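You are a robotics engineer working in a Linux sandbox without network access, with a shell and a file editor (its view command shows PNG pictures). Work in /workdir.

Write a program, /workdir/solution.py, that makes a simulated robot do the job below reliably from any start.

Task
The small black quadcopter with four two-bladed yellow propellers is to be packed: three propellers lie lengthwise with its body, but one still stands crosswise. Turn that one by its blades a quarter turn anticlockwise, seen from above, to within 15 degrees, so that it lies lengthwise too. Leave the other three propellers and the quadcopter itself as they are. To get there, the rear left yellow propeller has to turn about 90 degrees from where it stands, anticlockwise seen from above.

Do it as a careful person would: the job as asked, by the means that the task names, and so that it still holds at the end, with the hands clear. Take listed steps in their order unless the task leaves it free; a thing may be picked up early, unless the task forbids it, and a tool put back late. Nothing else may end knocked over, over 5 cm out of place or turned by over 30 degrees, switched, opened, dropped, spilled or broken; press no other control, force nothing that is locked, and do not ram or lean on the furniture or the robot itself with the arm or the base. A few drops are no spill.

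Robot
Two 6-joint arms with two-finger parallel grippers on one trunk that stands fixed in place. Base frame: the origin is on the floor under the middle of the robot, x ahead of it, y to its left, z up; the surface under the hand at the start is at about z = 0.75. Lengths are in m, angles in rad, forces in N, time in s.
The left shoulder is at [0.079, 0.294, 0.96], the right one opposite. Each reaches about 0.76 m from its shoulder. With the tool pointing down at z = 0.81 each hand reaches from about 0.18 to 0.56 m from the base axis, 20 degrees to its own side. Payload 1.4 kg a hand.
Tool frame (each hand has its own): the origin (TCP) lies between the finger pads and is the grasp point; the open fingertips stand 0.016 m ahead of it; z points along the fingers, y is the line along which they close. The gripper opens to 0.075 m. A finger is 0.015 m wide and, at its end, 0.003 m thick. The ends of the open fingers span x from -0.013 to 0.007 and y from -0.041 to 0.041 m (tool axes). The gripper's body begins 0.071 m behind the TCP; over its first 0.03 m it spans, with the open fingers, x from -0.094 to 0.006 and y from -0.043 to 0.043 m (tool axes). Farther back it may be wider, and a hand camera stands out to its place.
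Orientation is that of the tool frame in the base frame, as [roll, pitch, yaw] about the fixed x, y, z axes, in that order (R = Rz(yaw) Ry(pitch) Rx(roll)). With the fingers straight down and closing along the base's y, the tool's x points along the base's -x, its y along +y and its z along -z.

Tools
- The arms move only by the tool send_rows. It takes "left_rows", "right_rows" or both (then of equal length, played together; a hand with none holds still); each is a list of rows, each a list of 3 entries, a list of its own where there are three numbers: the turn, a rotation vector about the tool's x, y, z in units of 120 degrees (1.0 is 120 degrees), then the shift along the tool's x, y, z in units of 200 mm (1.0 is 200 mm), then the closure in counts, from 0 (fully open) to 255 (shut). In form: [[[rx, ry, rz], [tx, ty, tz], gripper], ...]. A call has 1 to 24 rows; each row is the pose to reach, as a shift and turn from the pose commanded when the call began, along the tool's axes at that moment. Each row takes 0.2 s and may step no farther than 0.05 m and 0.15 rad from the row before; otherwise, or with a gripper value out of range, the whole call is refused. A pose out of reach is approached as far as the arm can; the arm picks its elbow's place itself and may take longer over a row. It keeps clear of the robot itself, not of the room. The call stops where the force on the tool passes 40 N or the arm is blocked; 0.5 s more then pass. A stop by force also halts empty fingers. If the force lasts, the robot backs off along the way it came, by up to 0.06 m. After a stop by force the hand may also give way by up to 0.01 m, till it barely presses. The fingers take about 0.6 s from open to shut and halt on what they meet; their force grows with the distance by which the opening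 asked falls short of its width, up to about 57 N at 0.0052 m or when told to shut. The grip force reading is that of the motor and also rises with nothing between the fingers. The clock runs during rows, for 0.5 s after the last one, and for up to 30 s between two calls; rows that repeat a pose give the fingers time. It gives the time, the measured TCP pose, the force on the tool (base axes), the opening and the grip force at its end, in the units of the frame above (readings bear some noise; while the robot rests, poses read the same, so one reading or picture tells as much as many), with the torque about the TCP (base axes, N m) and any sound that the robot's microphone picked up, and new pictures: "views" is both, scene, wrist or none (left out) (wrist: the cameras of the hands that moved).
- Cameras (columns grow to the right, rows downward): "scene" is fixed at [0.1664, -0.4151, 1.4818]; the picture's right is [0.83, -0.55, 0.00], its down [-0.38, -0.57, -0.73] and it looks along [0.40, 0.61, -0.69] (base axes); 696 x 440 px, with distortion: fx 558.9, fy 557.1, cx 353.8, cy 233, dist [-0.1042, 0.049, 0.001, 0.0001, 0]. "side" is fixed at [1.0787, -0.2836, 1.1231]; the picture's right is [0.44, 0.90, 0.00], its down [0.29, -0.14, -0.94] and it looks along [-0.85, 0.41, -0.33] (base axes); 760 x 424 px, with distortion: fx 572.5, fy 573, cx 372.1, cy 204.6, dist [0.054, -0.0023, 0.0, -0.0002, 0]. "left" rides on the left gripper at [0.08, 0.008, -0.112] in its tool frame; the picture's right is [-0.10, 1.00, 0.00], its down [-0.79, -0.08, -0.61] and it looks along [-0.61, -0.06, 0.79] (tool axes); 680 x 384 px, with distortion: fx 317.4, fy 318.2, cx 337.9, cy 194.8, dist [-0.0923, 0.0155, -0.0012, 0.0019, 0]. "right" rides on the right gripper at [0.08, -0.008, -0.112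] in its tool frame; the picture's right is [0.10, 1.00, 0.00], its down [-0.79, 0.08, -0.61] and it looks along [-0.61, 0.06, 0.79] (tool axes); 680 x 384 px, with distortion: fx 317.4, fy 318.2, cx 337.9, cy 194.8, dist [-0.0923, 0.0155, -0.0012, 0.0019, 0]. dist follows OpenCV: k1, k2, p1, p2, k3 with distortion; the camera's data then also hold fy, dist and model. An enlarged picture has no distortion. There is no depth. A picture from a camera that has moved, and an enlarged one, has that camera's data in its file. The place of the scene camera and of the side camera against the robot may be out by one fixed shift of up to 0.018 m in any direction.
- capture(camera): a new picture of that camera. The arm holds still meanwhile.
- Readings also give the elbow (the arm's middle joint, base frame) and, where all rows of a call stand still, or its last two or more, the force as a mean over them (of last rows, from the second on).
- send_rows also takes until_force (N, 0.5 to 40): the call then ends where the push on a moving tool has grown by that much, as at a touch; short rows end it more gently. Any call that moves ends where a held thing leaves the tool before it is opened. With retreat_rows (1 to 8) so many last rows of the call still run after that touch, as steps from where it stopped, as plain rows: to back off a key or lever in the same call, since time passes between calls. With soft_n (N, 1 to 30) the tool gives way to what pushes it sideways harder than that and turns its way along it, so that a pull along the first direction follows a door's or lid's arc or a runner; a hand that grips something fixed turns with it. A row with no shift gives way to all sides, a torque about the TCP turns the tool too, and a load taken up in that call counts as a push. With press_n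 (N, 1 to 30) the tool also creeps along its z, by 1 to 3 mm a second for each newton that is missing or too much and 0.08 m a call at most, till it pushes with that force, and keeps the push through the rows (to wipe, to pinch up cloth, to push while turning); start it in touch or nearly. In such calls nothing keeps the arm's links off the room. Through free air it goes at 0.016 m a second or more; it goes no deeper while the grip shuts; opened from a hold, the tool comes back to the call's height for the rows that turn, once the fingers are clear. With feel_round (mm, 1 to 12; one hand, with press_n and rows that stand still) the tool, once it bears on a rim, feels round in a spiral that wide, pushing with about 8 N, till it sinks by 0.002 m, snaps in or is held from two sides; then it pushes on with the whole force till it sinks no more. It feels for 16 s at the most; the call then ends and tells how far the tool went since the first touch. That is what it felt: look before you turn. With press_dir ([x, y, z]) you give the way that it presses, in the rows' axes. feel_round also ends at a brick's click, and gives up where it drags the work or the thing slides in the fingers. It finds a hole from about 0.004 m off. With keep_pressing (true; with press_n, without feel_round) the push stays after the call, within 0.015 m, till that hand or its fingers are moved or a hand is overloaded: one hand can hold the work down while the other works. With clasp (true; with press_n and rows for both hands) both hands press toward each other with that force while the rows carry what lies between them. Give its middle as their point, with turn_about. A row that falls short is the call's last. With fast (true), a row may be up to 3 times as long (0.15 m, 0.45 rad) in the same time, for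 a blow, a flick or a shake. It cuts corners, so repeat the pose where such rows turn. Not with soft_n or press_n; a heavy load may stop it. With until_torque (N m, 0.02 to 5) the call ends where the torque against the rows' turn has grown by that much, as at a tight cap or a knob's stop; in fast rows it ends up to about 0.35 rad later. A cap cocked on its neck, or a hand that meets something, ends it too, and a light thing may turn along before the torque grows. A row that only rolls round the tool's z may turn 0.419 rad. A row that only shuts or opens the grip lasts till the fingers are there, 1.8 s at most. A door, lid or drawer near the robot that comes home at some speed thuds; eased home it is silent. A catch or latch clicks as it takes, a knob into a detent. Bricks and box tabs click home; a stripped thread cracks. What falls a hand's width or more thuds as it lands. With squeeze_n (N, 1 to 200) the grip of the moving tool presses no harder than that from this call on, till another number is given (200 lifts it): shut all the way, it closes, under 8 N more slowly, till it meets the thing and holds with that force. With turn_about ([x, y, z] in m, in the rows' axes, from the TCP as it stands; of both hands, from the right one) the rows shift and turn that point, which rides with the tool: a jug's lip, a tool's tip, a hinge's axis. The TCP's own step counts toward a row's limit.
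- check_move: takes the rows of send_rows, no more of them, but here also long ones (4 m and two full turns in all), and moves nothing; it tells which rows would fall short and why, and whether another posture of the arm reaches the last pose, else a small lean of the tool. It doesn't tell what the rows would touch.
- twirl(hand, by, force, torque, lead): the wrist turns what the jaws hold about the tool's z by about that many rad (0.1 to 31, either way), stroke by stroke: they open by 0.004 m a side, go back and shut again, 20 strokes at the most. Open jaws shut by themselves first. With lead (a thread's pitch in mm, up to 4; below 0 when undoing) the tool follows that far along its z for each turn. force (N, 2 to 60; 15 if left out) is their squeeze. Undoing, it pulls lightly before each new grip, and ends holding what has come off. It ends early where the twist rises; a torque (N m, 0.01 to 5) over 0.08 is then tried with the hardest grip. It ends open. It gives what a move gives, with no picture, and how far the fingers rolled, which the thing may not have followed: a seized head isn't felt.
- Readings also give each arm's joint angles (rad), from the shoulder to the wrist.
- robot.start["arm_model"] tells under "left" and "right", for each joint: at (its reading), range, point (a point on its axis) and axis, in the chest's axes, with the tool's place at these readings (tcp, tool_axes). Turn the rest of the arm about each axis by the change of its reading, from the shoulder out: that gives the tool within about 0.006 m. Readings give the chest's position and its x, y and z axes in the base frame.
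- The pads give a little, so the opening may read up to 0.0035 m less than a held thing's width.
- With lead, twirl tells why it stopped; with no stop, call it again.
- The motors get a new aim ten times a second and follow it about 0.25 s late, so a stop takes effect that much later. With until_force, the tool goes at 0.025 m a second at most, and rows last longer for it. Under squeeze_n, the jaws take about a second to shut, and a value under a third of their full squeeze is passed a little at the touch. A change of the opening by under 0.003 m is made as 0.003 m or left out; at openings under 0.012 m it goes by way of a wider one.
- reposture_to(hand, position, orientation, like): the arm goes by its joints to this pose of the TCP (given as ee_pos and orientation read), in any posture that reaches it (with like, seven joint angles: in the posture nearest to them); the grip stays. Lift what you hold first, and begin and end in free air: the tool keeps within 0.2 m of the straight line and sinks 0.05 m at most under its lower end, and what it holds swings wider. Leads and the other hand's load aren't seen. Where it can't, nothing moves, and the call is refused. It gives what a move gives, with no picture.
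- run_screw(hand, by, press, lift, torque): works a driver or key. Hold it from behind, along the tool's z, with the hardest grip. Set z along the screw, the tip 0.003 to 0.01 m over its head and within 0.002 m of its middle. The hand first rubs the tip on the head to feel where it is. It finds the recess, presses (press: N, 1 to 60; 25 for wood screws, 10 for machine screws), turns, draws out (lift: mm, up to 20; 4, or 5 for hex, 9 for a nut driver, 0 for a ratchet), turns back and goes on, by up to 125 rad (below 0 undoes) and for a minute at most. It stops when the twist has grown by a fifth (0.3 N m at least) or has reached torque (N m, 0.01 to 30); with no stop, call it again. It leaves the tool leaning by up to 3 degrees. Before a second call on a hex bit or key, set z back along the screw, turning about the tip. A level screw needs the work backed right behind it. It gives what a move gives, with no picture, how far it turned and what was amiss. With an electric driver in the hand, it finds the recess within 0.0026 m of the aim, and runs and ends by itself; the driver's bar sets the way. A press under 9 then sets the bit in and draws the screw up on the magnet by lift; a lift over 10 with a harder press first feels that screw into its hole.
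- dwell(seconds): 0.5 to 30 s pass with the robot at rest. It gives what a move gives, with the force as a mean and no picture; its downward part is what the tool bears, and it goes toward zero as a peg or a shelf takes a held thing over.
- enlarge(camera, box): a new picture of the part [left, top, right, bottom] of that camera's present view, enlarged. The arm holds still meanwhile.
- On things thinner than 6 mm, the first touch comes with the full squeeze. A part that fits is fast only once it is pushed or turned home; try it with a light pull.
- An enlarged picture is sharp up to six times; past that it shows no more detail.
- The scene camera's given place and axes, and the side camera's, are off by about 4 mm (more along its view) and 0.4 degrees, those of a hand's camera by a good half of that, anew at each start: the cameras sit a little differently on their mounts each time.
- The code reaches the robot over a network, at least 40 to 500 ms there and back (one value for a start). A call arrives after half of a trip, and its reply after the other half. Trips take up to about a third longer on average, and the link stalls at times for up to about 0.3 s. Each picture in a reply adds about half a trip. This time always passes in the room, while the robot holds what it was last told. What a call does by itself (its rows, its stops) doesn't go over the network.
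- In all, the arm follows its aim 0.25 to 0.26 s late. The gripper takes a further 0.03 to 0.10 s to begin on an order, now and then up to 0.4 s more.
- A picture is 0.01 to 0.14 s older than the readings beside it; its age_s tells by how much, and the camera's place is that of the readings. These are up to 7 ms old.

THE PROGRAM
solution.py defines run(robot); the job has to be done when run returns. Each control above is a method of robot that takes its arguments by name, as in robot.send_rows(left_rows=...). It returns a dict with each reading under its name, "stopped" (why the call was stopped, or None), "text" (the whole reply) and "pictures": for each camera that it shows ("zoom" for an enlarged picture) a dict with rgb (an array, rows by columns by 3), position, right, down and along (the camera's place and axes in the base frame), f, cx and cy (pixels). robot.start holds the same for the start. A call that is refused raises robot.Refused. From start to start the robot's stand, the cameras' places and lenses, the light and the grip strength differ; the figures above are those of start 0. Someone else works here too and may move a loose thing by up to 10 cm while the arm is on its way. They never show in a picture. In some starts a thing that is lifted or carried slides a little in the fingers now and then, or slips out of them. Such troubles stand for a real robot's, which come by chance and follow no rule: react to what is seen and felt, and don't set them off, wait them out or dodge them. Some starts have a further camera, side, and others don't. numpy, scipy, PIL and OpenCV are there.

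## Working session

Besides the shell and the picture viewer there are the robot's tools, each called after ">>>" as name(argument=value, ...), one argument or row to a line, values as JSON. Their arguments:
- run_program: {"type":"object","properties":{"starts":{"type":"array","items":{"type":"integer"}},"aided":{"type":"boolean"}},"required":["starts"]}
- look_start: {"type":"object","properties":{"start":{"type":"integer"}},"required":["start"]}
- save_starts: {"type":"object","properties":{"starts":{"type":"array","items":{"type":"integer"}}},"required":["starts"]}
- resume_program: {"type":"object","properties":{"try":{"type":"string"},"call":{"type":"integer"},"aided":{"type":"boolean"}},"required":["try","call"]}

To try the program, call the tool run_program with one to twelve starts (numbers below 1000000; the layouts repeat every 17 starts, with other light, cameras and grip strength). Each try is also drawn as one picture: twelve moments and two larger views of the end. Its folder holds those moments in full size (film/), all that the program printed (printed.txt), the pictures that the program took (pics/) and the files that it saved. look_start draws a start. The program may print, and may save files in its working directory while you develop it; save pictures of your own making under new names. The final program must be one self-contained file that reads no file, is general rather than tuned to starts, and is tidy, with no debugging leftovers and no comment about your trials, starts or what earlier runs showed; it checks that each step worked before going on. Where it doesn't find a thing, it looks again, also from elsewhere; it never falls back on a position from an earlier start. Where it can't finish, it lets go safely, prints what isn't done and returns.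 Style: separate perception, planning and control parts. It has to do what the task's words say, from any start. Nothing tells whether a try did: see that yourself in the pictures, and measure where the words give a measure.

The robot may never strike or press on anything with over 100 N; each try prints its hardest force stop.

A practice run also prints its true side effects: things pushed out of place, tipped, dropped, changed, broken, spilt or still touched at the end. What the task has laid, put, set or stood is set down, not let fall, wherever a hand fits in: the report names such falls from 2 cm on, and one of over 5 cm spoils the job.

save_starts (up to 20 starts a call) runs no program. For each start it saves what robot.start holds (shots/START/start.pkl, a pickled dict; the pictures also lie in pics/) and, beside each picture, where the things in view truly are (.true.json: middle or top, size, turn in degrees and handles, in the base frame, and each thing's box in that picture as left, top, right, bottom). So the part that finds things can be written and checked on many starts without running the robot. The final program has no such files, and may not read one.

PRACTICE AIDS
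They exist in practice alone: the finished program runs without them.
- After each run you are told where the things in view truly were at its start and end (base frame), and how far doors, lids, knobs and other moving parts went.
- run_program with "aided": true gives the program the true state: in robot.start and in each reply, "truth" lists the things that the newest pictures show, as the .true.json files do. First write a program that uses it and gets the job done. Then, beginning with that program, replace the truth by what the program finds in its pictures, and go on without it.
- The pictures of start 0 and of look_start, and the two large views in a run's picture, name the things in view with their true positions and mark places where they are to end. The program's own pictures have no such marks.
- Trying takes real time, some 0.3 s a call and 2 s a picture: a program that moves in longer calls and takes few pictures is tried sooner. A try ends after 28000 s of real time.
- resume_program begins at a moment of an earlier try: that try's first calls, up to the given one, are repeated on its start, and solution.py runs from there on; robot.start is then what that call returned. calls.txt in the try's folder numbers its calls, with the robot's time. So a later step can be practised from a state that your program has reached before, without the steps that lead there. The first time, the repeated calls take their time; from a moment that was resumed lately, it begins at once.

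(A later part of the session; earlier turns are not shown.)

View /tmp/m0.png

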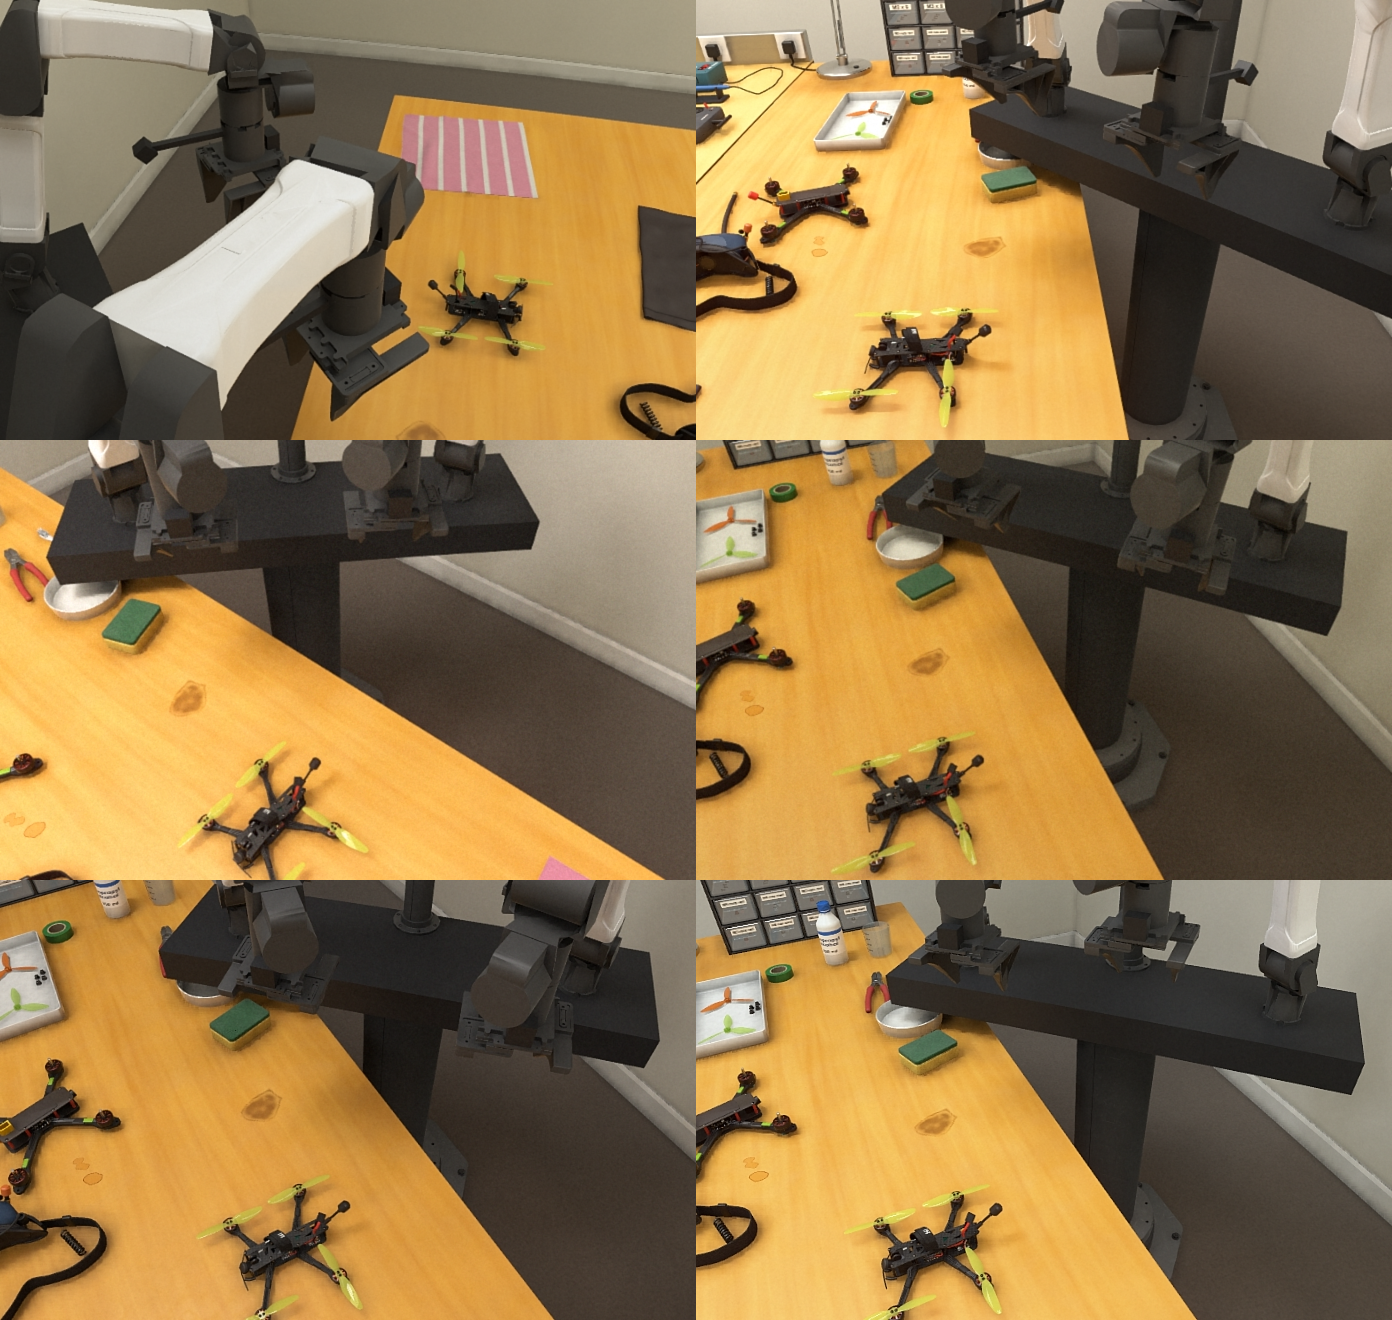

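View /tmp/m1.png

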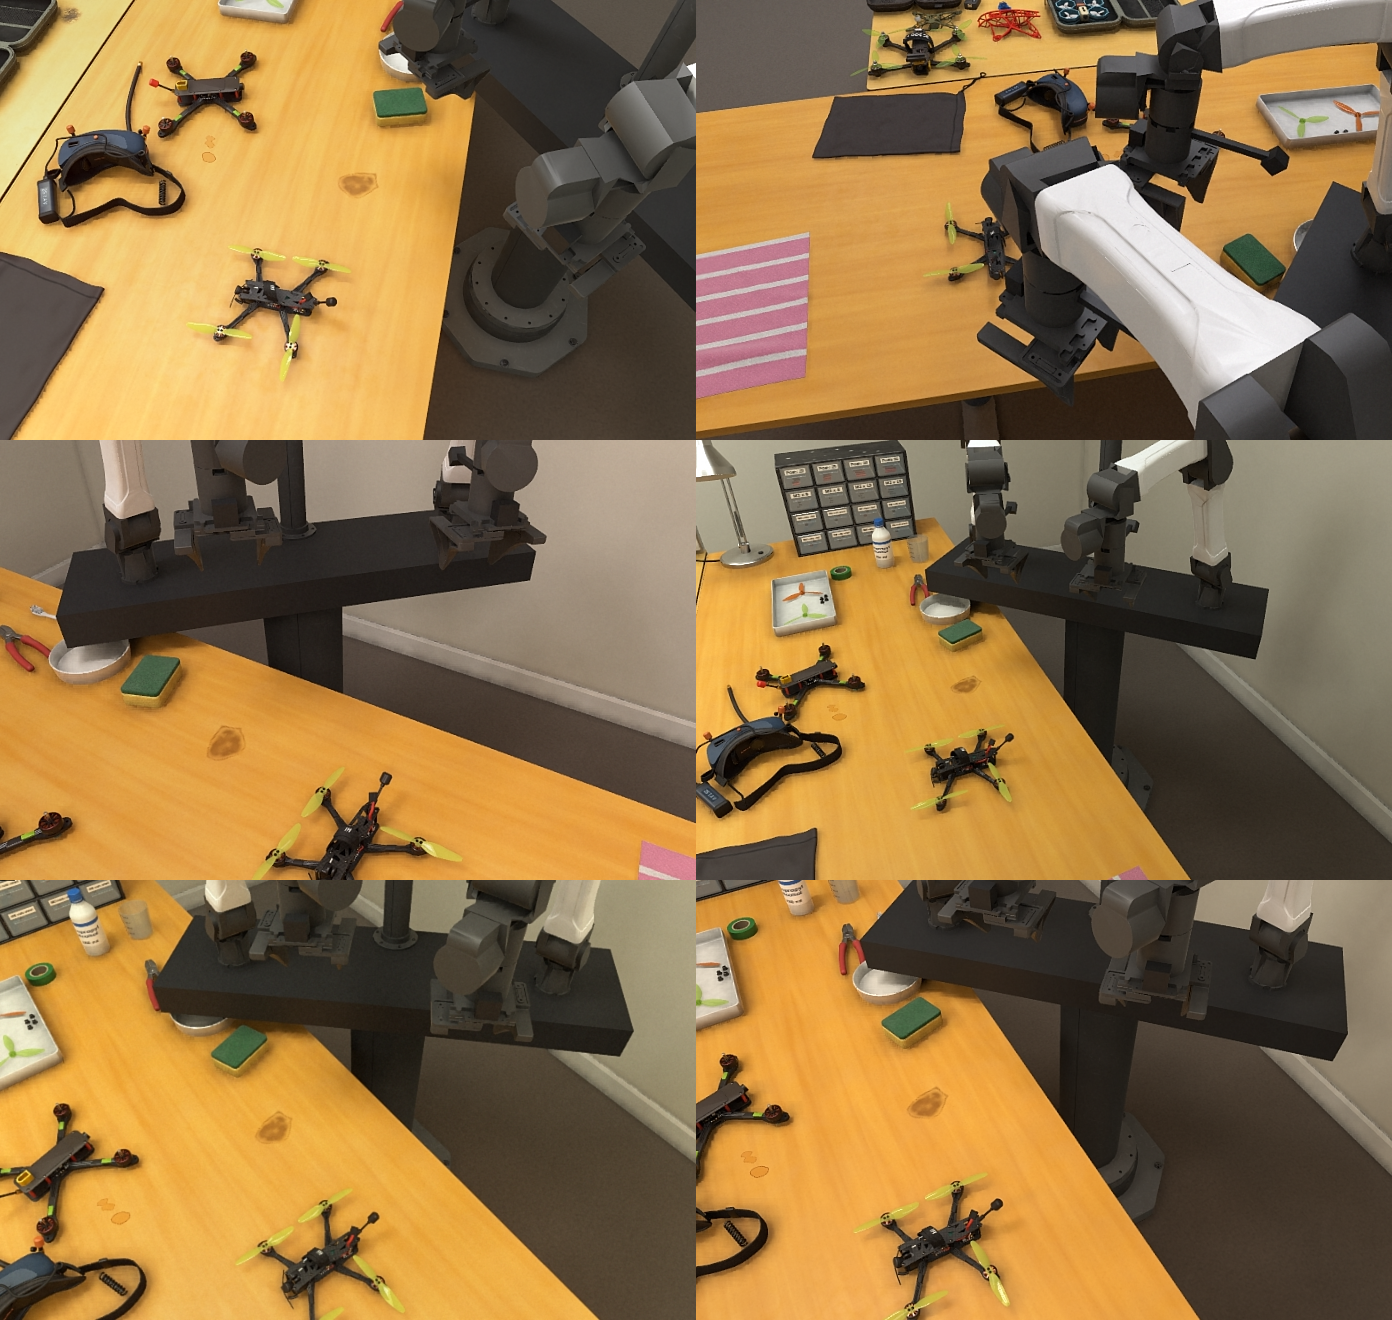

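View /tmp/m2.png

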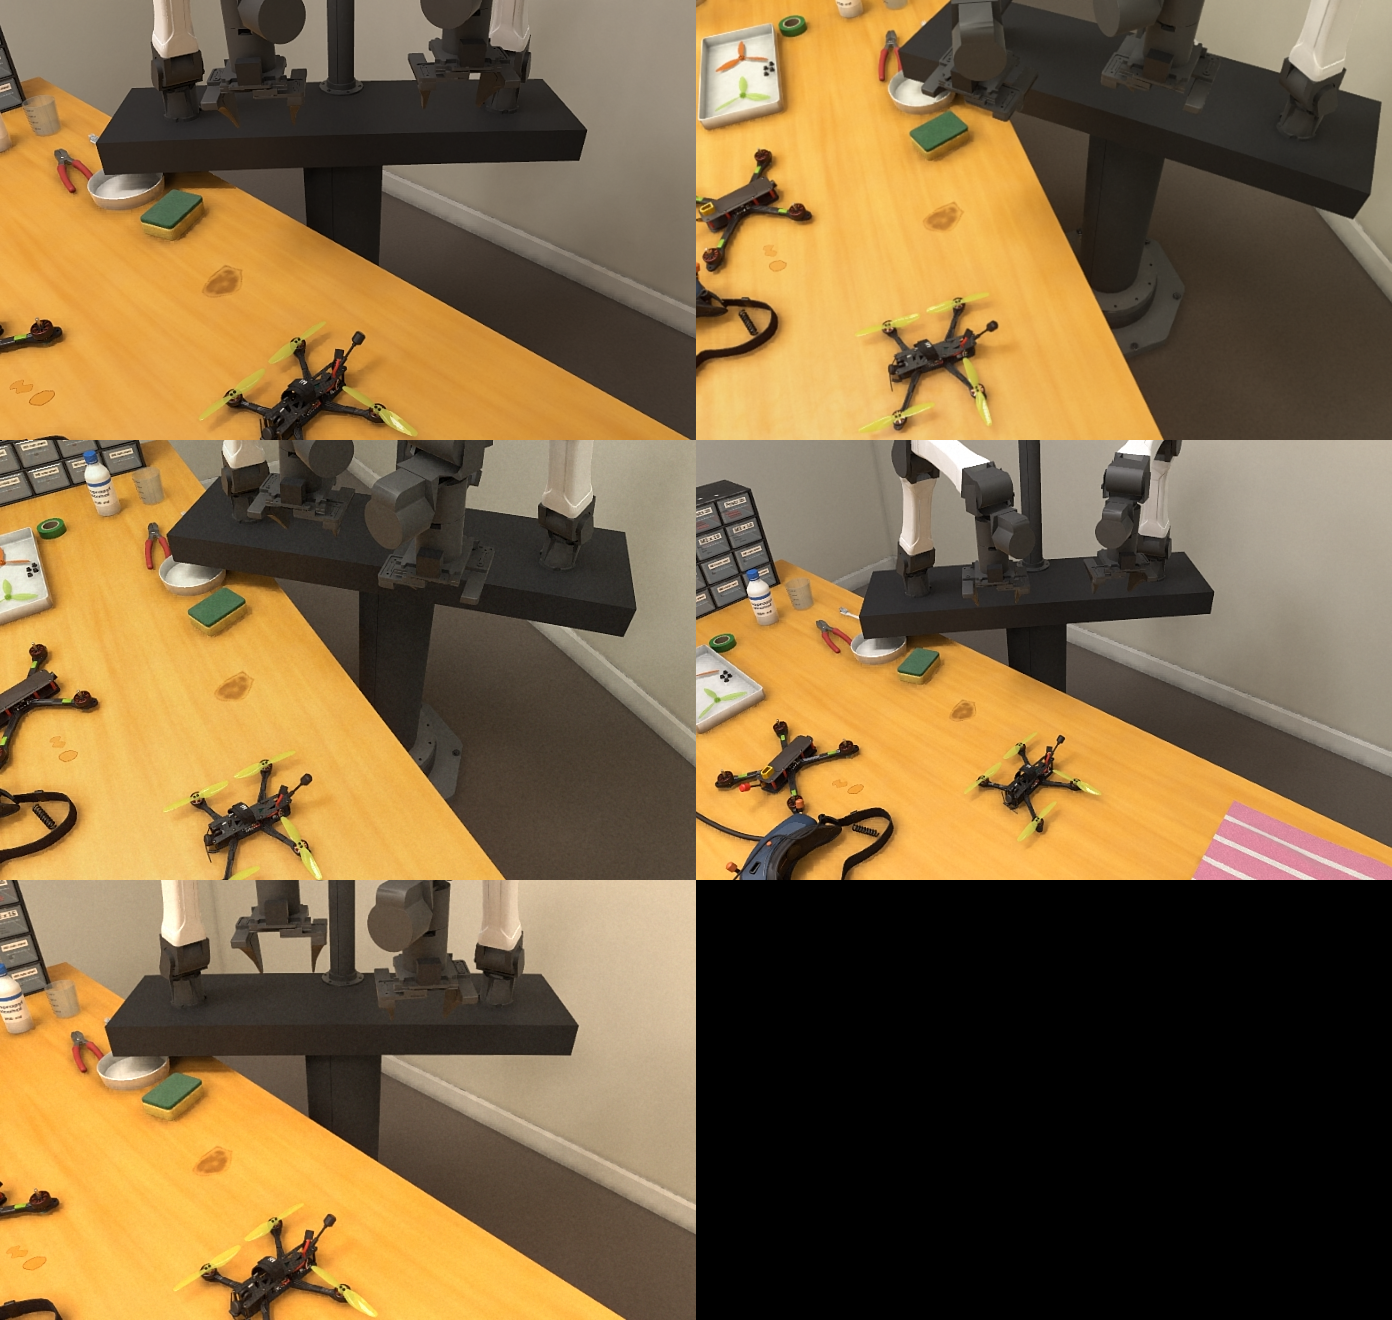

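```bash
mkdir -p /workdir/dev; cd /workdir; cat > dev/kin.py <<'E'
import numpy as np, cv2, pickle, json, os, time
from scipy.spatial.transform import Rotation as Rot
from scipy.optimize import least_squares

def pose(R,p):
    T=np.eye(4); T[:3,:3]=R; T[:3,3]=p; return T
def inv(T):
    return pose(T[:3,:3].T,-T[:3,:3].T@T[:3,3])
def rv(v): return Rot.from_rotvec(v).as_matrix()
def tool_R(heading,tilt,roll):
    down=np.diag([-1.,1,-1])
    return rv([0,0,heading])@rv([0,-tilt,0])@down@rv([0,0,roll])
class Kin:
    def __init__(s,start,hand):
        m=start['arm_model'][hand]
        s.at=np.array(m['at']); s.rng=np.array(m['range']); s.pt=np.array(m['point']); s.ax=np.array(m['axis'])
        s.chest=pose(np.array(start['chest axes']).T,start['chest position'])
        s.T0=pose(np.array(m['tool_axes']).T,m['tcp'])
        s.free=[i for i in range(7) if np.linalg.norm(s.ax[i])>.5]
    def fk(s,q):
        T=s.chest.copy()
        for i in s.free:
            R=rv(s.ax[i]/np.linalg.norm(s.ax[i])*(q[i]-s.at[i])); T=T@pose(R,s.pt[i]-R@s.pt[i])
        return T@s.T0
    def ik(s,T,q0=None):
        q=np.array(s.at if q0 is None else q0,float)
        def res(x):
            q[s.free]=x; F=s.fk(q)
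            return np.r_[F[:3,3]-T[:3,3],.2*Rot.from_matrix(F[:3,:3]@T[:3,:3].T).as_rotvec()]
        r=least_squares(res,q[s.free].copy(),bounds=(s.rng[s.free,0],s.rng[s.free,1]))
        q[s.free]=r.x
        return q,np.linalg.norm(r.fun)
class Arm:
    def __init__(s,robot,hand):
        s.robot=robot; s.hand=hand; s.last=robot.start; s.cmd=s.meas(); s.grip=0
    def meas(s):
        return pose(Rot.from_euler('xyz',s.last[s.hand+'_orientation']).as_matrix(),s.last[s.hand+'_ee_pos'])
    def send(s,poses,**kw):
        for k in range(0,len(poses),24):
            rows=[]
            for T in poses[k:k+24]:
                D=inv(s.cmd)@T
                rows.append([(Rot.from_matrix(D[:3,:3]).as_rotvec()/np.radians(120)).tolist(),(D[:3,3]/.2).tolist(),int(s.grip)])
            s.last=s.robot.send_rows(**{s.hand+'_rows':rows},**kw)
            s.cmd=T
            if s.last['stopped']: print('STOP',s.last['stopped'])
        return s.last
    def line(s,A,B,step=.03,turn=.12):
        w=Rot.from_matrix(B[:3,:3]@A[:3,:3].T).as_rotvec(); d=B[:3,3]-A[:3,3]
        n=int(max(1,np.ceil(np.linalg.norm(d)/step),np.ceil(np.linalg.norm(w)/turn)))
        return [pose(rv(w*k/n)@A[:3,:3],A[:3,3]+d*k/n) for k in range(1,n+1)]
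    def go(s,T,step=.03,hold=1,**kw):
        return s.send(s.line(s.cmd,T,step)+[T]*hold,**kw)
E
cat > /tmp/b.py <<'E'
import sys; sys.path.insert(0,'dev')
from kin import *
st=pickle.load(open('shots/0/start.pkl','rb'))
K=Kin(st,'left')
np.set_printoptions(precision=2,suppress=True,linewidth=150)
tip=np.array([-.003,0,.016])
for P in ([.722,.058,.76],[.652,.058,.76]):
  for roll in (-110,-90,-60,-30,0,60,90,110):
    for tilt in (25,30,35,40,45,50,55,60,65):
        R=tool_R(np.radians(-20),np.radians(tilt),np.radians(roll))
        T=pose(R,np.array(P)-R@tip)
        q,e=K.ik(T)
        if e<1e-4 and q[3]>.6:
            print(P,roll,tilt,q,'cam',(T@[.08,.008,-.112,1])[:3].round(3)); break
E
python3 /tmp/b.py
```

```text
[0.722, 0.058, 0.76] -110 45 [0.28 1.35 0.   0.8  0.2  1.52 1.87] cam [0.62 0.01 0.86]
[0.722, 0.058, 0.76] -90 45 [0.28 1.41 0.   0.65 0.3  1.52 1.52] cam [0.6  0.01 0.84]
[0.722, 0.058, 0.76] -60 50 [0.29 1.39 0.   0.69 0.19 1.53 1.01] cam [0.58 0.04 0.81]
[0.722, 0.058, 0.76] -30 55 [0.32 1.35 0.   0.8  0.04 1.54 0.5 ] cam [0.57 0.08 0.77]
[0.722, 0.058, 0.76] 0 55 [0.35 1.36 0.   0.76 0.07 1.57 0.  ] cam [0.58 0.12 0.77]
[0.722, 0.058, 0.76] 60 50 [ 0.41  1.39  0.    0.69  0.19  1.62 -1.01] cam [0.64 0.17 0.82]
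[0.722, 0.058, 0.76] 90 45 [ 0.42  1.41  0.    0.65  0.3   1.62 -1.52] cam [0.67 0.17 0.86]
[0.722, 0.058, 0.76] 110 45 [ 0.42  1.35  0.    0.8   0.2   1.62 -1.87] cam [0.69 0.15 0.88]
[0.652, 0.058, 0.76] -110 25 [0.32 1.26 0.   0.76 0.68 1.56 1.9 ] cam [ 0.59 -0.01  0.89]
[0.652, 0.058, 0.76] -90 30 [0.32 1.22 0.   0.86 0.53 1.56 1.55] cam [0.56 0.   0.87]
[0.652, 0.058, 0.76] -60 35 [0.33 1.21 0.   0.89 0.43 1.56 1.03] cam [0.52 0.03 0.84]
[0.652, 0.058, 0.76] -30 35 [0.36 1.28 0.   0.71 0.54 1.58 0.53] cam [0.51 0.07 0.82]
[0.652, 0.058, 0.76] 0 35 [0.39 1.32 0.   0.61 0.6  1.6  0.04] cam [0.52 0.11 0.82]
[0.652, 0.058, 0.76] 60 35 [ 0.46  1.23  0.    0.84  0.46  1.63 -0.96] cam [0.58 0.16 0.84]
[0.652, 0.058, 0.76] 90 30 [ 0.47  1.25  0.    0.81  0.56  1.63 -1.47] cam [0.63 0.16 0.88]
[0.652, 0.058, 0.76] 110 25 [ 0.46  1.29  0.    0.7   0.71  1.62 -1.82] cam [0.66 0.14 0.89]
```

```bash
cd /workdir; cat > dev/explore1.py <<'E'
def proj(c,P):
    d=np.array(P)-c['position']; x,y,z=d@c['right'],d@c['down'],d@c['along']
    return np.array([c['cx']+c['f']*x/z,c['cy']+c['f']*y/z])
def run(robot):
    L=Arm(robot,'left'); Rr=Arm(robot,'right'); K=Kin(robot.start,'left')
    log=[]
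    def rec(name,r,arm):
        log.append((name,r,arm.cmd.copy()))
        m=arm.meas(); print(name,r['time_s'],'err mm',((m[:3,3]-arm.cmd[:3,3])*1000).round(1),'deg',np.degrees(Rot.from_matrix(m[:3,:3]@arm.cmd[:3,:3].T).as_rotvec()).round(1),r[arm.hand+'_wrist_force'],r[arm.hand+'_joint angles'],r['stopped'])
    def zoom(cam,P,h):
        c=robot.start['pictures'][cam]; u,v=proj(c,P); H,W=c['rgb'].shape[:2]; w=h*W/H
        u=np.clip(u,w,W-w); v=np.clip(v,h,H-h)
        r=robot.enlarge(camera=cam,box=[int(u-w),int(v-h),int(u+w),int(v+h)]); log.append(('zoom_'+cam,r,None)); return r
    r=zoom('scene',[.668,-.03,.77],75); print(r['text'])
    L.grip=255
    tip=np.array([-.003,0,.016])
    def at(P,hd,tilt,roll):
        R=tool_R(*np.radians([hd,tilt,roll])); return pose(R,np.array(P)-R@tip)
    for name,a in [('a',([.55,.08,.93],-20,15,0)),('b',([.62,.06,.93],-20,35,-105)),('c',([.66,.02,.88],-20,45,-105)),('d',([.72,.06,.84],-20,47,-105)),('e',([.72,.06,.80],-20,47,-105)),('f',([.70,.02,.87],-20,50,-105)),('g',([.70,-.02,.86],-25,55,-105)),('h',([.68,.08,.88],-20,45,0)),('i',([.68,.08,.88],-20,45,105)),('j',([.68,.05,.85],-35,45,105))]:
        r=L.go(at(*a),views='wrist'); rec(name,r,L)
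        if name in 'eh':
            zoom('side',L.meas()[:3,3]+[-.03,0,.02],70); zoom('scene',L.meas()[:3,3]+[-.03,0,.02],70)
    r=L.go(at([.5,.25,.95],0,15,0)); 
    Rr.grip=255
    for name,a in [('ra',([.55,-.12,.93],20,15,0)),('rb',([.66,-.08,.89],20,40,105)),('rc',([.68,-.14,.87],25,45,-105)),('rd',([.60,-.08,.86],20,30,0))]:
        r=Rr.go(at(*a),views='wrist'); rec(name,r,Rr)
    pickle.dump(log,open('log.pkl','wb'))
E
cat dev/kin.py dev/explore1.py > solution.py
```

```text
(no output)
```

>>> run_program(
  starts=[0],
  aided=true,
)

```text
start 0: the program ran to its end; ended at 39 s after 20 calls; force stops 0; side effects: none; picture: runs/002_start0/film.png
truly, at the start (base frame, m): rear left yellow propeller middle [0.694, 0.043, 0.767], turned to 0.0 degrees (shut 0.0, open 360.0); sponge middle [0.29, -0.262, 0.766]; cleaning dish middle [0.184, -0.368, 0.763], turned 135.0 degrees; rear right yellow propeller middle [0.587, -0.048, 0.767], turned to 31.0 degrees (shut 0.0, open 360.0); front right bare motor middle [0.55, -0.386, 0.771], turned to -0.0 degrees (shut 0.0, open 360.0); front right yellow propeller middle [0.664, -0.122, 0.767], turned to 357.0 degrees (shut 0.0, open 360.0); small quadcopter middle [0.668, -0.03, 0.78], turned 135.0 degrees
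truly, at the end (base frame, m): rear left yellow propeller middle [0.694, 0.043, 0.767], turned to 0.0 degrees (shut 0.0, open 360.0); front right yellow propeller middle [0.664, -0.122, 0.767], turned to 357.0 degrees (shut 0.0, open 360.0); rear right yellow propeller middle [0.587, -0.048, 0.767], turned to 31.0 degrees (shut 0.0, open 360.0); small quadcopter middle [0.668, -0.03, 0.78], turned 135.0 degrees; front left yellow propeller middle [0.771, -0.034, 0.767], turned to 335.0 degrees (shut 0.0, open 360.0); third head strap link middle [0.729, -0.289, 0.762], turned to -0.0 degrees (shut -60.0, open 60.0); fourth head strap link middle [0.762, -0.286, 0.762], turned to -0.0 degrees (shut -60.0, open 60.0); second head strap link middle [0.717, -0.319, 0.762], turned to -0.0 degrees (shut -60.0, open 60.0); spiral cable wrap middle [0.747, -0.325, 0.756], turned 67.0 degrees; fifth head strap link middle [0.792, -0.306, 0.762], turned to -0.0 degrees (shut -60.0, open 60.0); first head strap link middle [0.725, -0.348, 0.762], turned to -0.0 degrees (shut -60.0, open 60.0); sixth head strap link middle [0.811, -0.332, 0.762], turned to -0.0 degrees (shut -60.0, open 60.0); front right bare motor middle [0.55, -0.386, 0.771], turned to -0.0 degrees (shut 0.0, open 360.0); seventh head strap link middle [0.839, -0.346, 0.761], turned to -0.0 degrees (shut -60.0, open 60.0); eighth head strap link middle [0.885, -0.348, 0.762], turned to -0.0 degrees (shut -60.0, open 60.0); rear right bare motor middle [0.684, -0.454, 0.771], turned to -0.0 degrees (shut 0.0, open 360.0)
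truly, parts that move: rear left yellow propeller turns from 0 (shut) to 360 (open) degrees: 0 at the start, 0 to 0 on the way, 0 at the end; rear right yellow propeller turns from 0 (shut) to 360 (open) degrees: 31 at the start, 31 to 31 on the way, 31 at the end; front right bare motor turns from 0 (shut) to 360 (open) degrees: -0 at the start, -0 to -0 on the way, -0 at the end; front right yellow propeller turns from 0 (shut) to 360 (open) degrees: 357 at the start, 357 to 357 on the way, 357 at the end; front left yellow propeller turns from 0 (shut) to 360 (open) degrees: 335 at the start, 335 to 335 on the way, 335 at the end; third head strap link turns from -60 (shut) to 60 (open) degrees: -0 at the start, -0 to -0 on the way, -0 at the end; fourth head strap link turns from -60 (shut) to 60 (open) degrees: -0 at the start, -0 to -0 on the way, -0 at the end; second head strap link turns from -60 (shut) to 60 (open) degrees: -0 at the start, -0 to -0 on the way, -0 at the end
2.86 times; it has an f, cx and cy of its own
a 2.3 err mm [ 8.1  4.9 16.2] deg [-4.8 -7.8  3.6] [-3.8, 2.7, -2.3] [0.403, 1.063, 0.0, 0.298, 1.363, 1.585, 0.12] None
b 6.6 err mm [-33.5  23.2  -7. ] deg [0.5 3.1 3.1] [5.1, -1.7, -0.7] [0.323, 0.618, 0.0, 1.356, 0.611, 1.578, 1.862] None
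c 8.1 err mm [-31.8  26.3   5.8] deg [0.  1.6 2.9] [-1.6, 0.6, 1.2] [0.37, 0.745, 0.0, 1.431, 0.208, 1.614, 1.89] None
d 9.7 err mm [-35.9  28.    4.3] deg [0.2 1.5 3.4] [-5.5, 1.2, 1.3] [0.26, 0.953, 0.0, 1.251, 0.143, 1.546, 1.815] None
e 11.0 err mm [-35.7  26.7   9. ] deg [0.2 1.5 3.3] [0.4, -0.6, 2.0] [0.262, 1.021, 0.0, 1.274, 0.051, 1.546, 1.815] None
f 13.0 err mm [-33.2  25.   -7.1] deg [0.2 2.3 2.8] [4.2, -0.7, -1.0] [0.344, 0.895, 0.0, 1.318, 0.096, 1.597, 1.869] None
g 14.4 err mm [-32.2  28.    4. ] deg [-0.1  2.1  3.9] [-4.3, 1.5, 1.1] [0.391, 0.935, 0.0, 1.318, -0.04, 1.58, 1.859] None
h 18.3 err mm [-35.3  25.7  -8.5] deg [-0.1  2.7  3.1] [6.3, -2.3, 0.9] [0.319, 0.881, 0.0, 1.091, 0.428, 1.576, 0.03] None
i 22.9 err mm [-37.2  28.  -10.9] deg [0.5 3.3 3.6] [10.0, -4.1, -2.0] [0.405, 0.773, 0.0, 1.424, 0.22, 1.642, -1.738] None
j 24.5 err mm [-36.1  24.3   4.8] deg [0.2 1.7 3.3] [-3.0, 1.0, 1.3] [0.394, 0.805, 0.0, 1.45, 0.136, 1.452, -1.939] None
ra 32.1 err mm [-17.8  -0.2   7.6] deg [ 0.   0.1 -1.7] [-4.1, -1.1, 0.9] [0.363, 1.072, 0.0, 0.29, 1.52, 1.581, 0.042] None
rb 36.3 err mm [-18.1  -6.9  -7.7] deg [-0.1  1.8 -1.2] [6.2, 0.6, -0.4] [0.276, 0.801, 0.0, 1.278, 0.394, 1.531, 1.796] None
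rc 37.6 err mm [-37.5  54.9  10.5] deg [-82.  -30.5  96.6] [3.6, 2.0, -1.8] [0.269, 0.787, 0.0, 1.339, 0.356, 1.517, 2.049] None
rd 38.6 err mm [ 45.1 -12.3  20.1] deg [  65.3   19.  -100.6] [4.1, 1.6, -1.4] [0.262, 0.787, 0.0, 1.342, 0.354, 1.513, 2.047] None
```

```bash
cd /workdir; ls runs runs/002_start0 runs/002_start0/pics; cat runs/002_start0/printed.txt | head -30; cat runs/002_start0/calls.txt | cut -c1-200; python3 -c "
import pickle
L=pickle.load(open('runs/002_start0/log.pkl','rb'))
for n,r,c in L:
    if n in('a','b','rc','rd'): print(n,r['text'],list(r))
"
```

```text
runs:
002_start0

runs/002_start0:
calls.txt
film
film.png
log.pkl
pics
printed.txt
solution.py

runs/002_start0/pics:
000_left.json
000_left.png
000_right.json
000_right.png
000_scene.json
000_scene.png
000_side.json
000_side.png
001_zoom.json
001_zoom.png
002_left.json
002_left.png
003_left.json
003_left.png
005_left.json
005_left.png
006_left.json
006_left.png
007_left.json
007_left.png
008_zoom.json
008_zoom.png
009_zoom.json
009_zoom.png
010_left.json
010_left.png
012_left.json
012_left.png
013_left.json
013_left.png
015_zoom.json
015_zoom.png
016_zoom.json
016_zoom.png
017_left.json
017_left.png
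018_left.json
018_left.png
022_right.json
022_right.png
023_right.json
023_right.png
025_right.json
025_right.png
026_right.json
026_right.png
2.86 times; it has an f, cx and cy of its own
a 2.3 err mm [ 8.1  4.9 16.2] deg [-4.8 -7.8  3.6] [-3.8, 2.7, -2.3] [0.403, 1.063, 0.0, 0.298, 1.363, 1.585, 0.12] None
b 6.6 err mm [-33.5  23.2  -7. ] deg [0.5 3.1 3.1] [5.1, -1.7, -0.7] [0.323, 0.618, 0.0, 1.356, 0.611, 1.578, 1.862] None
c 8.1 err mm [-31.8  26.3   5.8] deg [0.  1.6 2.9] [-1.6, 0.6, 1.2] [0.37, 0.745, 0.0, 1.431, 0.208, 1.614, 1.89] None
d 9.7 err mm [-35.9  28.    4.3] deg [0.2 1.5 3.4] [-5.5, 1.2, 1.3] [0.26, 0.953, 0.0, 1.251, 0.143, 1.546, 1.815] None
e 11.0 err mm [-35.7  26.7   9. ] deg [0.2 1.5 3.3] [0.4, -0.6, 2.0] [0.262, 1.021, 0.0, 1.274, 0.051, 1.546, 1.815] None
f 13.0 err mm [-33.2  25.   -7.1] deg [0.2 2.3 2.8] [4.2, -0.7, -1.0] [0.344, 0.895, 0.0, 1.318, 0.096, 1.597, 1.869] None
g 14.4 err mm [-32.2  28.    4. ] deg [-0.1  2.1  3.9] [-4.3, 1.5, 1.1] [0.391, 0.935, 0.0, 1.318, -0.04, 1.58, 1.859] None
h 18.3 err mm [-35.3  25.7  -8.5] deg [-0.1  2.7  3.1] [6.3, -2.3, 0.9] [0.319, 0.881, 0.0, 1.091, 0.428, 1.576, 0.03] None
i 22.9 err mm [-37.2  28.  -10.9] deg [0.5 3.3 3.6] [10.0, -4.1, -2.0] [0.405, 0.773, 0.0, 1.424, 0.22, 1.642, -1.738] None
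j 24.5 err mm [-36.1  24.3   4.8] deg [0.2 1.7 3.3] [-3.0, 1.0, 1.3] [0.394, 0.805, 0.0, 1.45, 0.136, 1.452, -1.939] None
ra 32.1 err mm [-17.8  -0.2   7.6] deg [ 0.   0.1 -1.7] [-4.1, -1.1, 0.9] [0.363, 1.072, 0.0, 0.29, 1.52, 1.581, 0.042] None
rb 36.3 err mm [-18.1  -6.9  -7.7] deg [-0.1  1.8 -1.2] [6.2, 0.6, -0.4] [0.276, 0.801, 0.0, 1.278, 0.394, 1.531, 1.796] None
rc 37.6 err mm [-37.5  54.9  10.5] deg [-82.  -30.5  96.6] [3.6, 2.0, -1.8] [0.269, 0.787, 0.0, 1.339, 0.356, 1.517, 2.049] None
rd 38.6 err mm [ 45.1 -12.3  20.1] deg [  65.3   19.  -100.6] [4.1, 1.6, -1.4] [0.262, 0.787, 0.0, 1.342, 0.354, 1.513, 2.047] None
1 0.1 s enlarge
2 2.3 s send_rows
3 6.6 s send_rows
4 8.1 s send_rows
5 9.7 s send_rows
6 11.0 s send_rows
7 11.2 s enlarge
8 11.5 s enlarge
9 13.0 s send_rows
10 14.4 s send_rows
11 18.3 s send_rows
12 18.6 s enlarge
13 18.8 s enlarge
14 22.9 s send_rows
15 24.5 s send_rows
16 29.6 s send_rows
17 32.1 s send_rows
18 36.3 s send_rows
19 37.6 s send_rows
20 38.6 s send_rows
a time_s: 2.3
left_ee_pos: [0.5515, 0.0873, 0.9609]
left_orientation: [-3.101, 0.417, 2.869]
left_wrist_force: [-3.8, 2.7, -2.3]
left_moment: [-0.54, -1.2, 0.01]
left_opening: 0.0
left_gripper_force: 41.4
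left_joint angles: [0.403, 1.063, 0.0, 0.298, 1.363, 1.585, 0.12]
left_elbow: [0.2911, 0.202, 1.088]
left hand out of reach, approached as far as the arm can: row 7 (row 7: joint 4 at its end (1 is at the shoulder); short by 0.01 m and 0.017 rad)
right_ee_pos: [0.3049, -0.1331, 0.9956]
right_orientation: [3.135, -0.002, -3.138]
right_wrist_force: [-0.9, 0.4, -0.1]
right_moment: [-0.03, 0.0, -0.05]
right_opening: 0.0749
right_gripper_force: 0.1
right_joint angles: [0.522, 0.236, 0.0, 1.499, 1.403, 1.564, 0.518]
right_elbow: [0.1312, -0.2591, 1.2169]
left joints allow a turn about the tool's z of: [2.269, -1.92]
chest position: [-0.0, 0.0, 0.9601]
chest axes: [[1.0, 0.0, 0.0], [0.0, 1.0, 0.0], [0.0, 0.0, 1.0]] ['stopped', 'text', 'time_s', 'left_ee_pos', 'left_orientation', 'left_wrist_force', 'left_moment', 'left_opening', 'left_gripper_force', 'left_joint angles', 'left_elbow', 'left hand out of reach, approached as far as the arm can', 'right_ee_pos', 'right_orientation', 'right_wrist_force', 'right_moment', 'right_opening', 'right_gripper_force', 'right_joint angles', 'right_elbow', "left joints allow a turn about the tool's z of", 'chest position', 'chest axes', 'truth', 'pictures']
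b time_s: 6.6
left_ee_pos: [0.5775, 0.0834, 0.9366]
left_orientation: [-2.602, -0.146, -1.641]
left_wrist_force: [5.1, -1.7, -0.7]
left_moment: [0.05, 0.05, -0.06]
left_opening: 0.0
left_gripper_force: 41.7
left_joint angles: [0.323, 0.618, 0.0, 1.356, 0.611, 1.578, 1.862]
left_elbow: [0.2242, 0.245, 1.1751]
right_ee_pos: [0.3049, -0.1331, 0.9956]
right_orientation: [3.135, -0.002, -3.138]
right_wrist_force: [-0.2, -0.4, 0.5]
right_moment: [0.01, -0.01, 0.03]
right_opening: 0.0749
right_gripper_force: 0.0
right_joint angles: [0.522, 0.236, 0.0, 1.499, 1.403, 1.564, 0.518]
right_elbow: [0.1312, -0.2591, 1.2169]
left joints allow a turn about the tool's z of: [4.014, -0.175]
chest position: [-0.0, 0.0, 0.9601]
chest axes: [[1.0, 0.0, 0.0], [0.0, 1.0, 0.0], [0.0, 0.0, 1.0]] ['stopped', 'text', 'time_s', 'left_ee_pos', 'left_orientation', 'left_wrist_force', 'left_moment', 'left_opening', 'left_gripper_force', 'left_joint angles', 'left_elbow', 'right_ee_pos', 'right_orientation', 'right_wrist_force', 'right_moment', 'right_opening', 'right_gripper_force', 'right_joint angles', 'right_elbow', "left joints allow a turn about the tool's z of", 'chest position', 'chest axes', 'truth', 'pictures']
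rc time_s: 37.6
left_ee_pos: [0.4497, 0.2657, 0.9651]
left_orientation: [3.127, 0.211, -3.094]
left_wrist_force: [1.2, 0.1, -2.0]
left_moment: [0.05, -0.03, -0.05]
left_opening: 0.0
left_gripper_force: 41.0
left_joint angles: [0.091, 0.44, 0.0, 1.33, 1.164, 1.613, 0.134]
left_elbow: [0.1921, 0.2882, 1.199]
right_ee_pos: [0.634, -0.0923, 0.8924]
right_orientation: [2.555, -0.325, 1.479]
right_wrist_force: [3.6, 2.0, -1.8]
right_moment: [-0.07, 0.05, 0.01]
right_opening: 0.0
right_gripper_force: 43.2
right_joint angles: [0.269, 0.787, 0.0, 1.339, 0.356, 1.517, 2.049]
right_elbow: [0.26, -0.245, 1.1458]
right hand out of reach, approached as far as the arm can: row 3 (row 3: joint 6 at its end (1 is at the shoulder); short by 0.001 m and 0.087 rad)
right joints allow a turn about the tool's z of: [0.0, -4.189]
chest position: [-0.0, 0.0, 0.9601]
chest axes: [[1.0, 0.0, 0.0], [0.0, 1.0, 0.0], [0.0, 0.0, 1.0]] ['stopped', 'text', 'time_s', 'left_ee_pos', 'left_orientation', 'left_wrist_force', 'left_moment', 'left_opening', 'left_gripper_force', 'left_joint angles', 'left_elbow', 'right_ee_pos', 'right_orientation', 'right_wrist_force', 'right_moment', 'right_opening', 'right_gripper_force', 'right_joint angles', 'right_elbow', 'right hand out of reach, approached as far as the arm can', "right joints allow a turn about the tool's z of", 'chest position', 'chest axes', 'truth', 'pictures']
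rd time_s: 38.6
left_ee_pos: [0.4497, 0.2657, 0.9651]
left_orientation: [3.129, 0.211, -3.095]
left_wrist_force: [0.0, -0.1, -2.0]
left_moment: [0.01, -0.06, -0.02]
left_opening: 0.0
left_gripper_force: 41.2
left_joint angles: [0.091, 0.44, 0.0, 1.33, 1.164, 1.613, 0.134]
left_elbow: [0.1921, 0.2882, 1.199]
right_ee_pos: [0.6351, -0.0959, 0.8925]
right_orientation: [2.556, -0.327, 1.475]
right_wrist_force: [4.1, 1.6, -1.4]
right_moment: [0.02, 0.06, -0.04]
right_opening: 0.0
right_gripper_force: 43.1
right_joint angles: [0.262, 0.787, 0.0, 1.342, 0.354, 1.513, 2.047]
right_elbow: [0.26, -0.247, 1.147]
right hand out of reach, approached as far as the arm can: row 1 (row 1: joint 6 at its end (1 is at the shoulder); short by 0.004 m and 0.122 rad)
right joints allow a turn about the tool's z of: [0.0, -4.189]
chest position: [-0.0, 0.0, 0.9601]
chest axes: [[1.0, 0.0, 0.0], [0.0, 1.0, 0.0], [0.0, 0.0, 1.0]] ['stopped', 'text', 'time_s', 'left_ee_pos', 'left_orientation', 'left_wrist_force', 'left_moment', 'left_opening', 'left_gripper_force', 'left_joint angles', 'left_elbow', 'right_ee_pos', 'right_orientation', 'right_wrist_force', 'right_moment', 'right_opening', 'right_gripper_force', 'right_joint angles', 'right_elbow', 'right hand out of reach, approached as far as the arm can', "right joints allow a turn about the tool's z of", 'chest position', 'chest axes', 'truth', 'pictures']
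```

View /workdir/runs/002_start0/film.png

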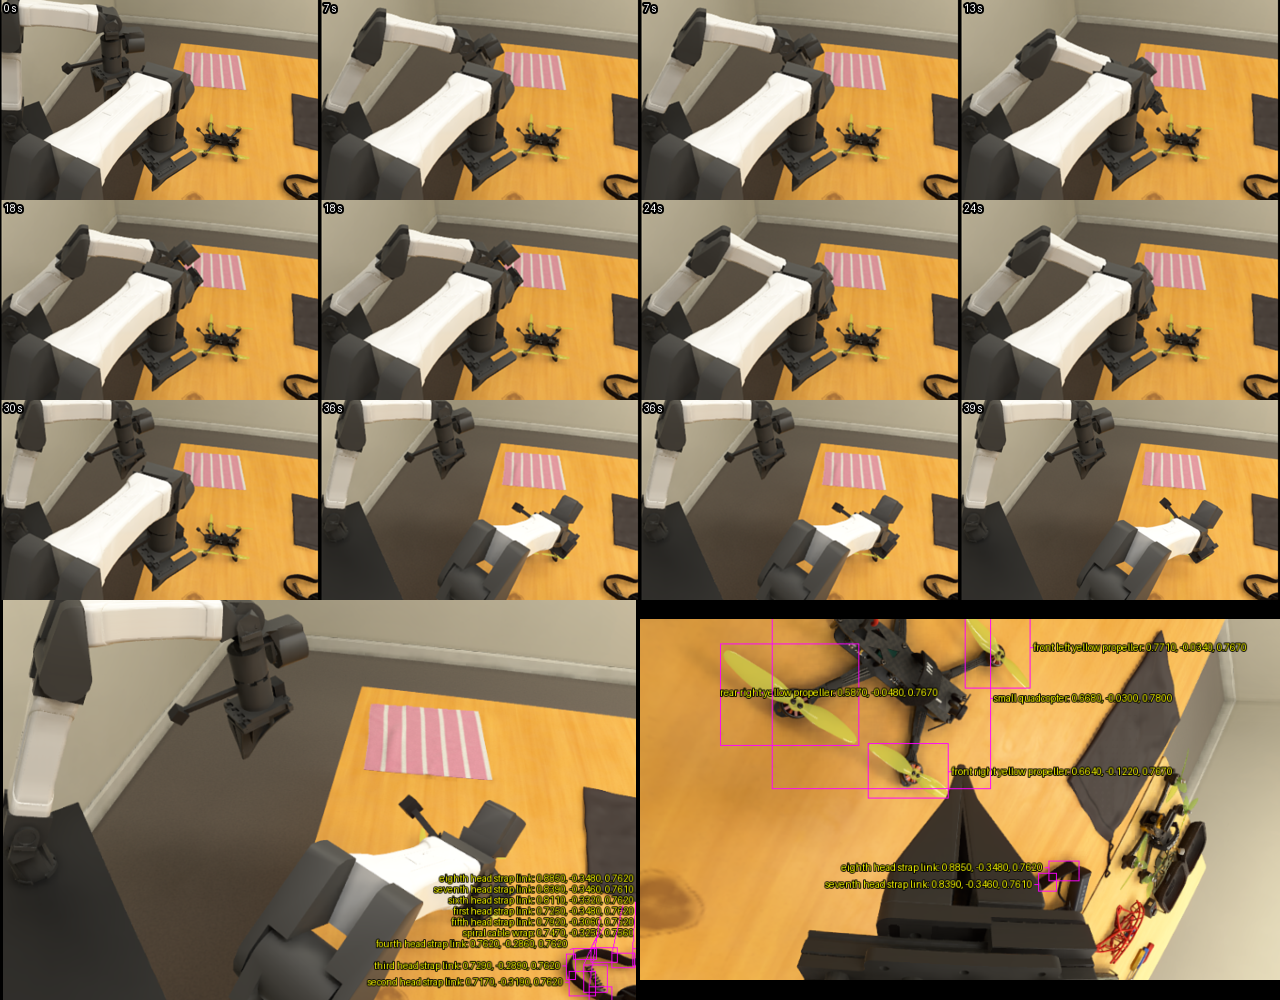

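```bash
cd /workdir; cat > dev/mont.py <<'E'
import sys,cv2,numpy as np
def mont(ims,out,cols=2,W=680):
    ims=[cv2.resize(i,(W,int(i.shape[0]*W/i.shape[1])),interpolation=cv2.INTER_AREA) for i in ims]
    H=max(i.shape[0] for i in ims)
    ims=[np.pad(i,((0,H-i.shape[0]),(0,0),(0,0))) for i in ims]
    while len(ims)%cols: ims.append(ims[0]*0)
    cv2.imwrite(out,np.vstack([np.hstack(ims[k:k+cols]) for k in range(0,len(ims),cols)]))
if __name__=='__main__':
    ims=[]
    for f in sys.argv[3:]:
        i=cv2.imread(f); cv2.putText(i,f.split('/')[-1],(5,20),0,.6,(255,0,0),2); ims.append(i)
    c=int(sys.argv[2]); mont(ims,sys.argv[1],c,680 if c<3 else 1800//c)
E
P=runs/002_start0/pics; python3 dev/mont.py /tmp/m0.png 2 $P/00[2-7]_left.png $P/01*_left.png; python3 dev/mont.py /tmp/m1.png 2 $P/*zoom.png $P/02*_right.png
```

```text
(no output)
```

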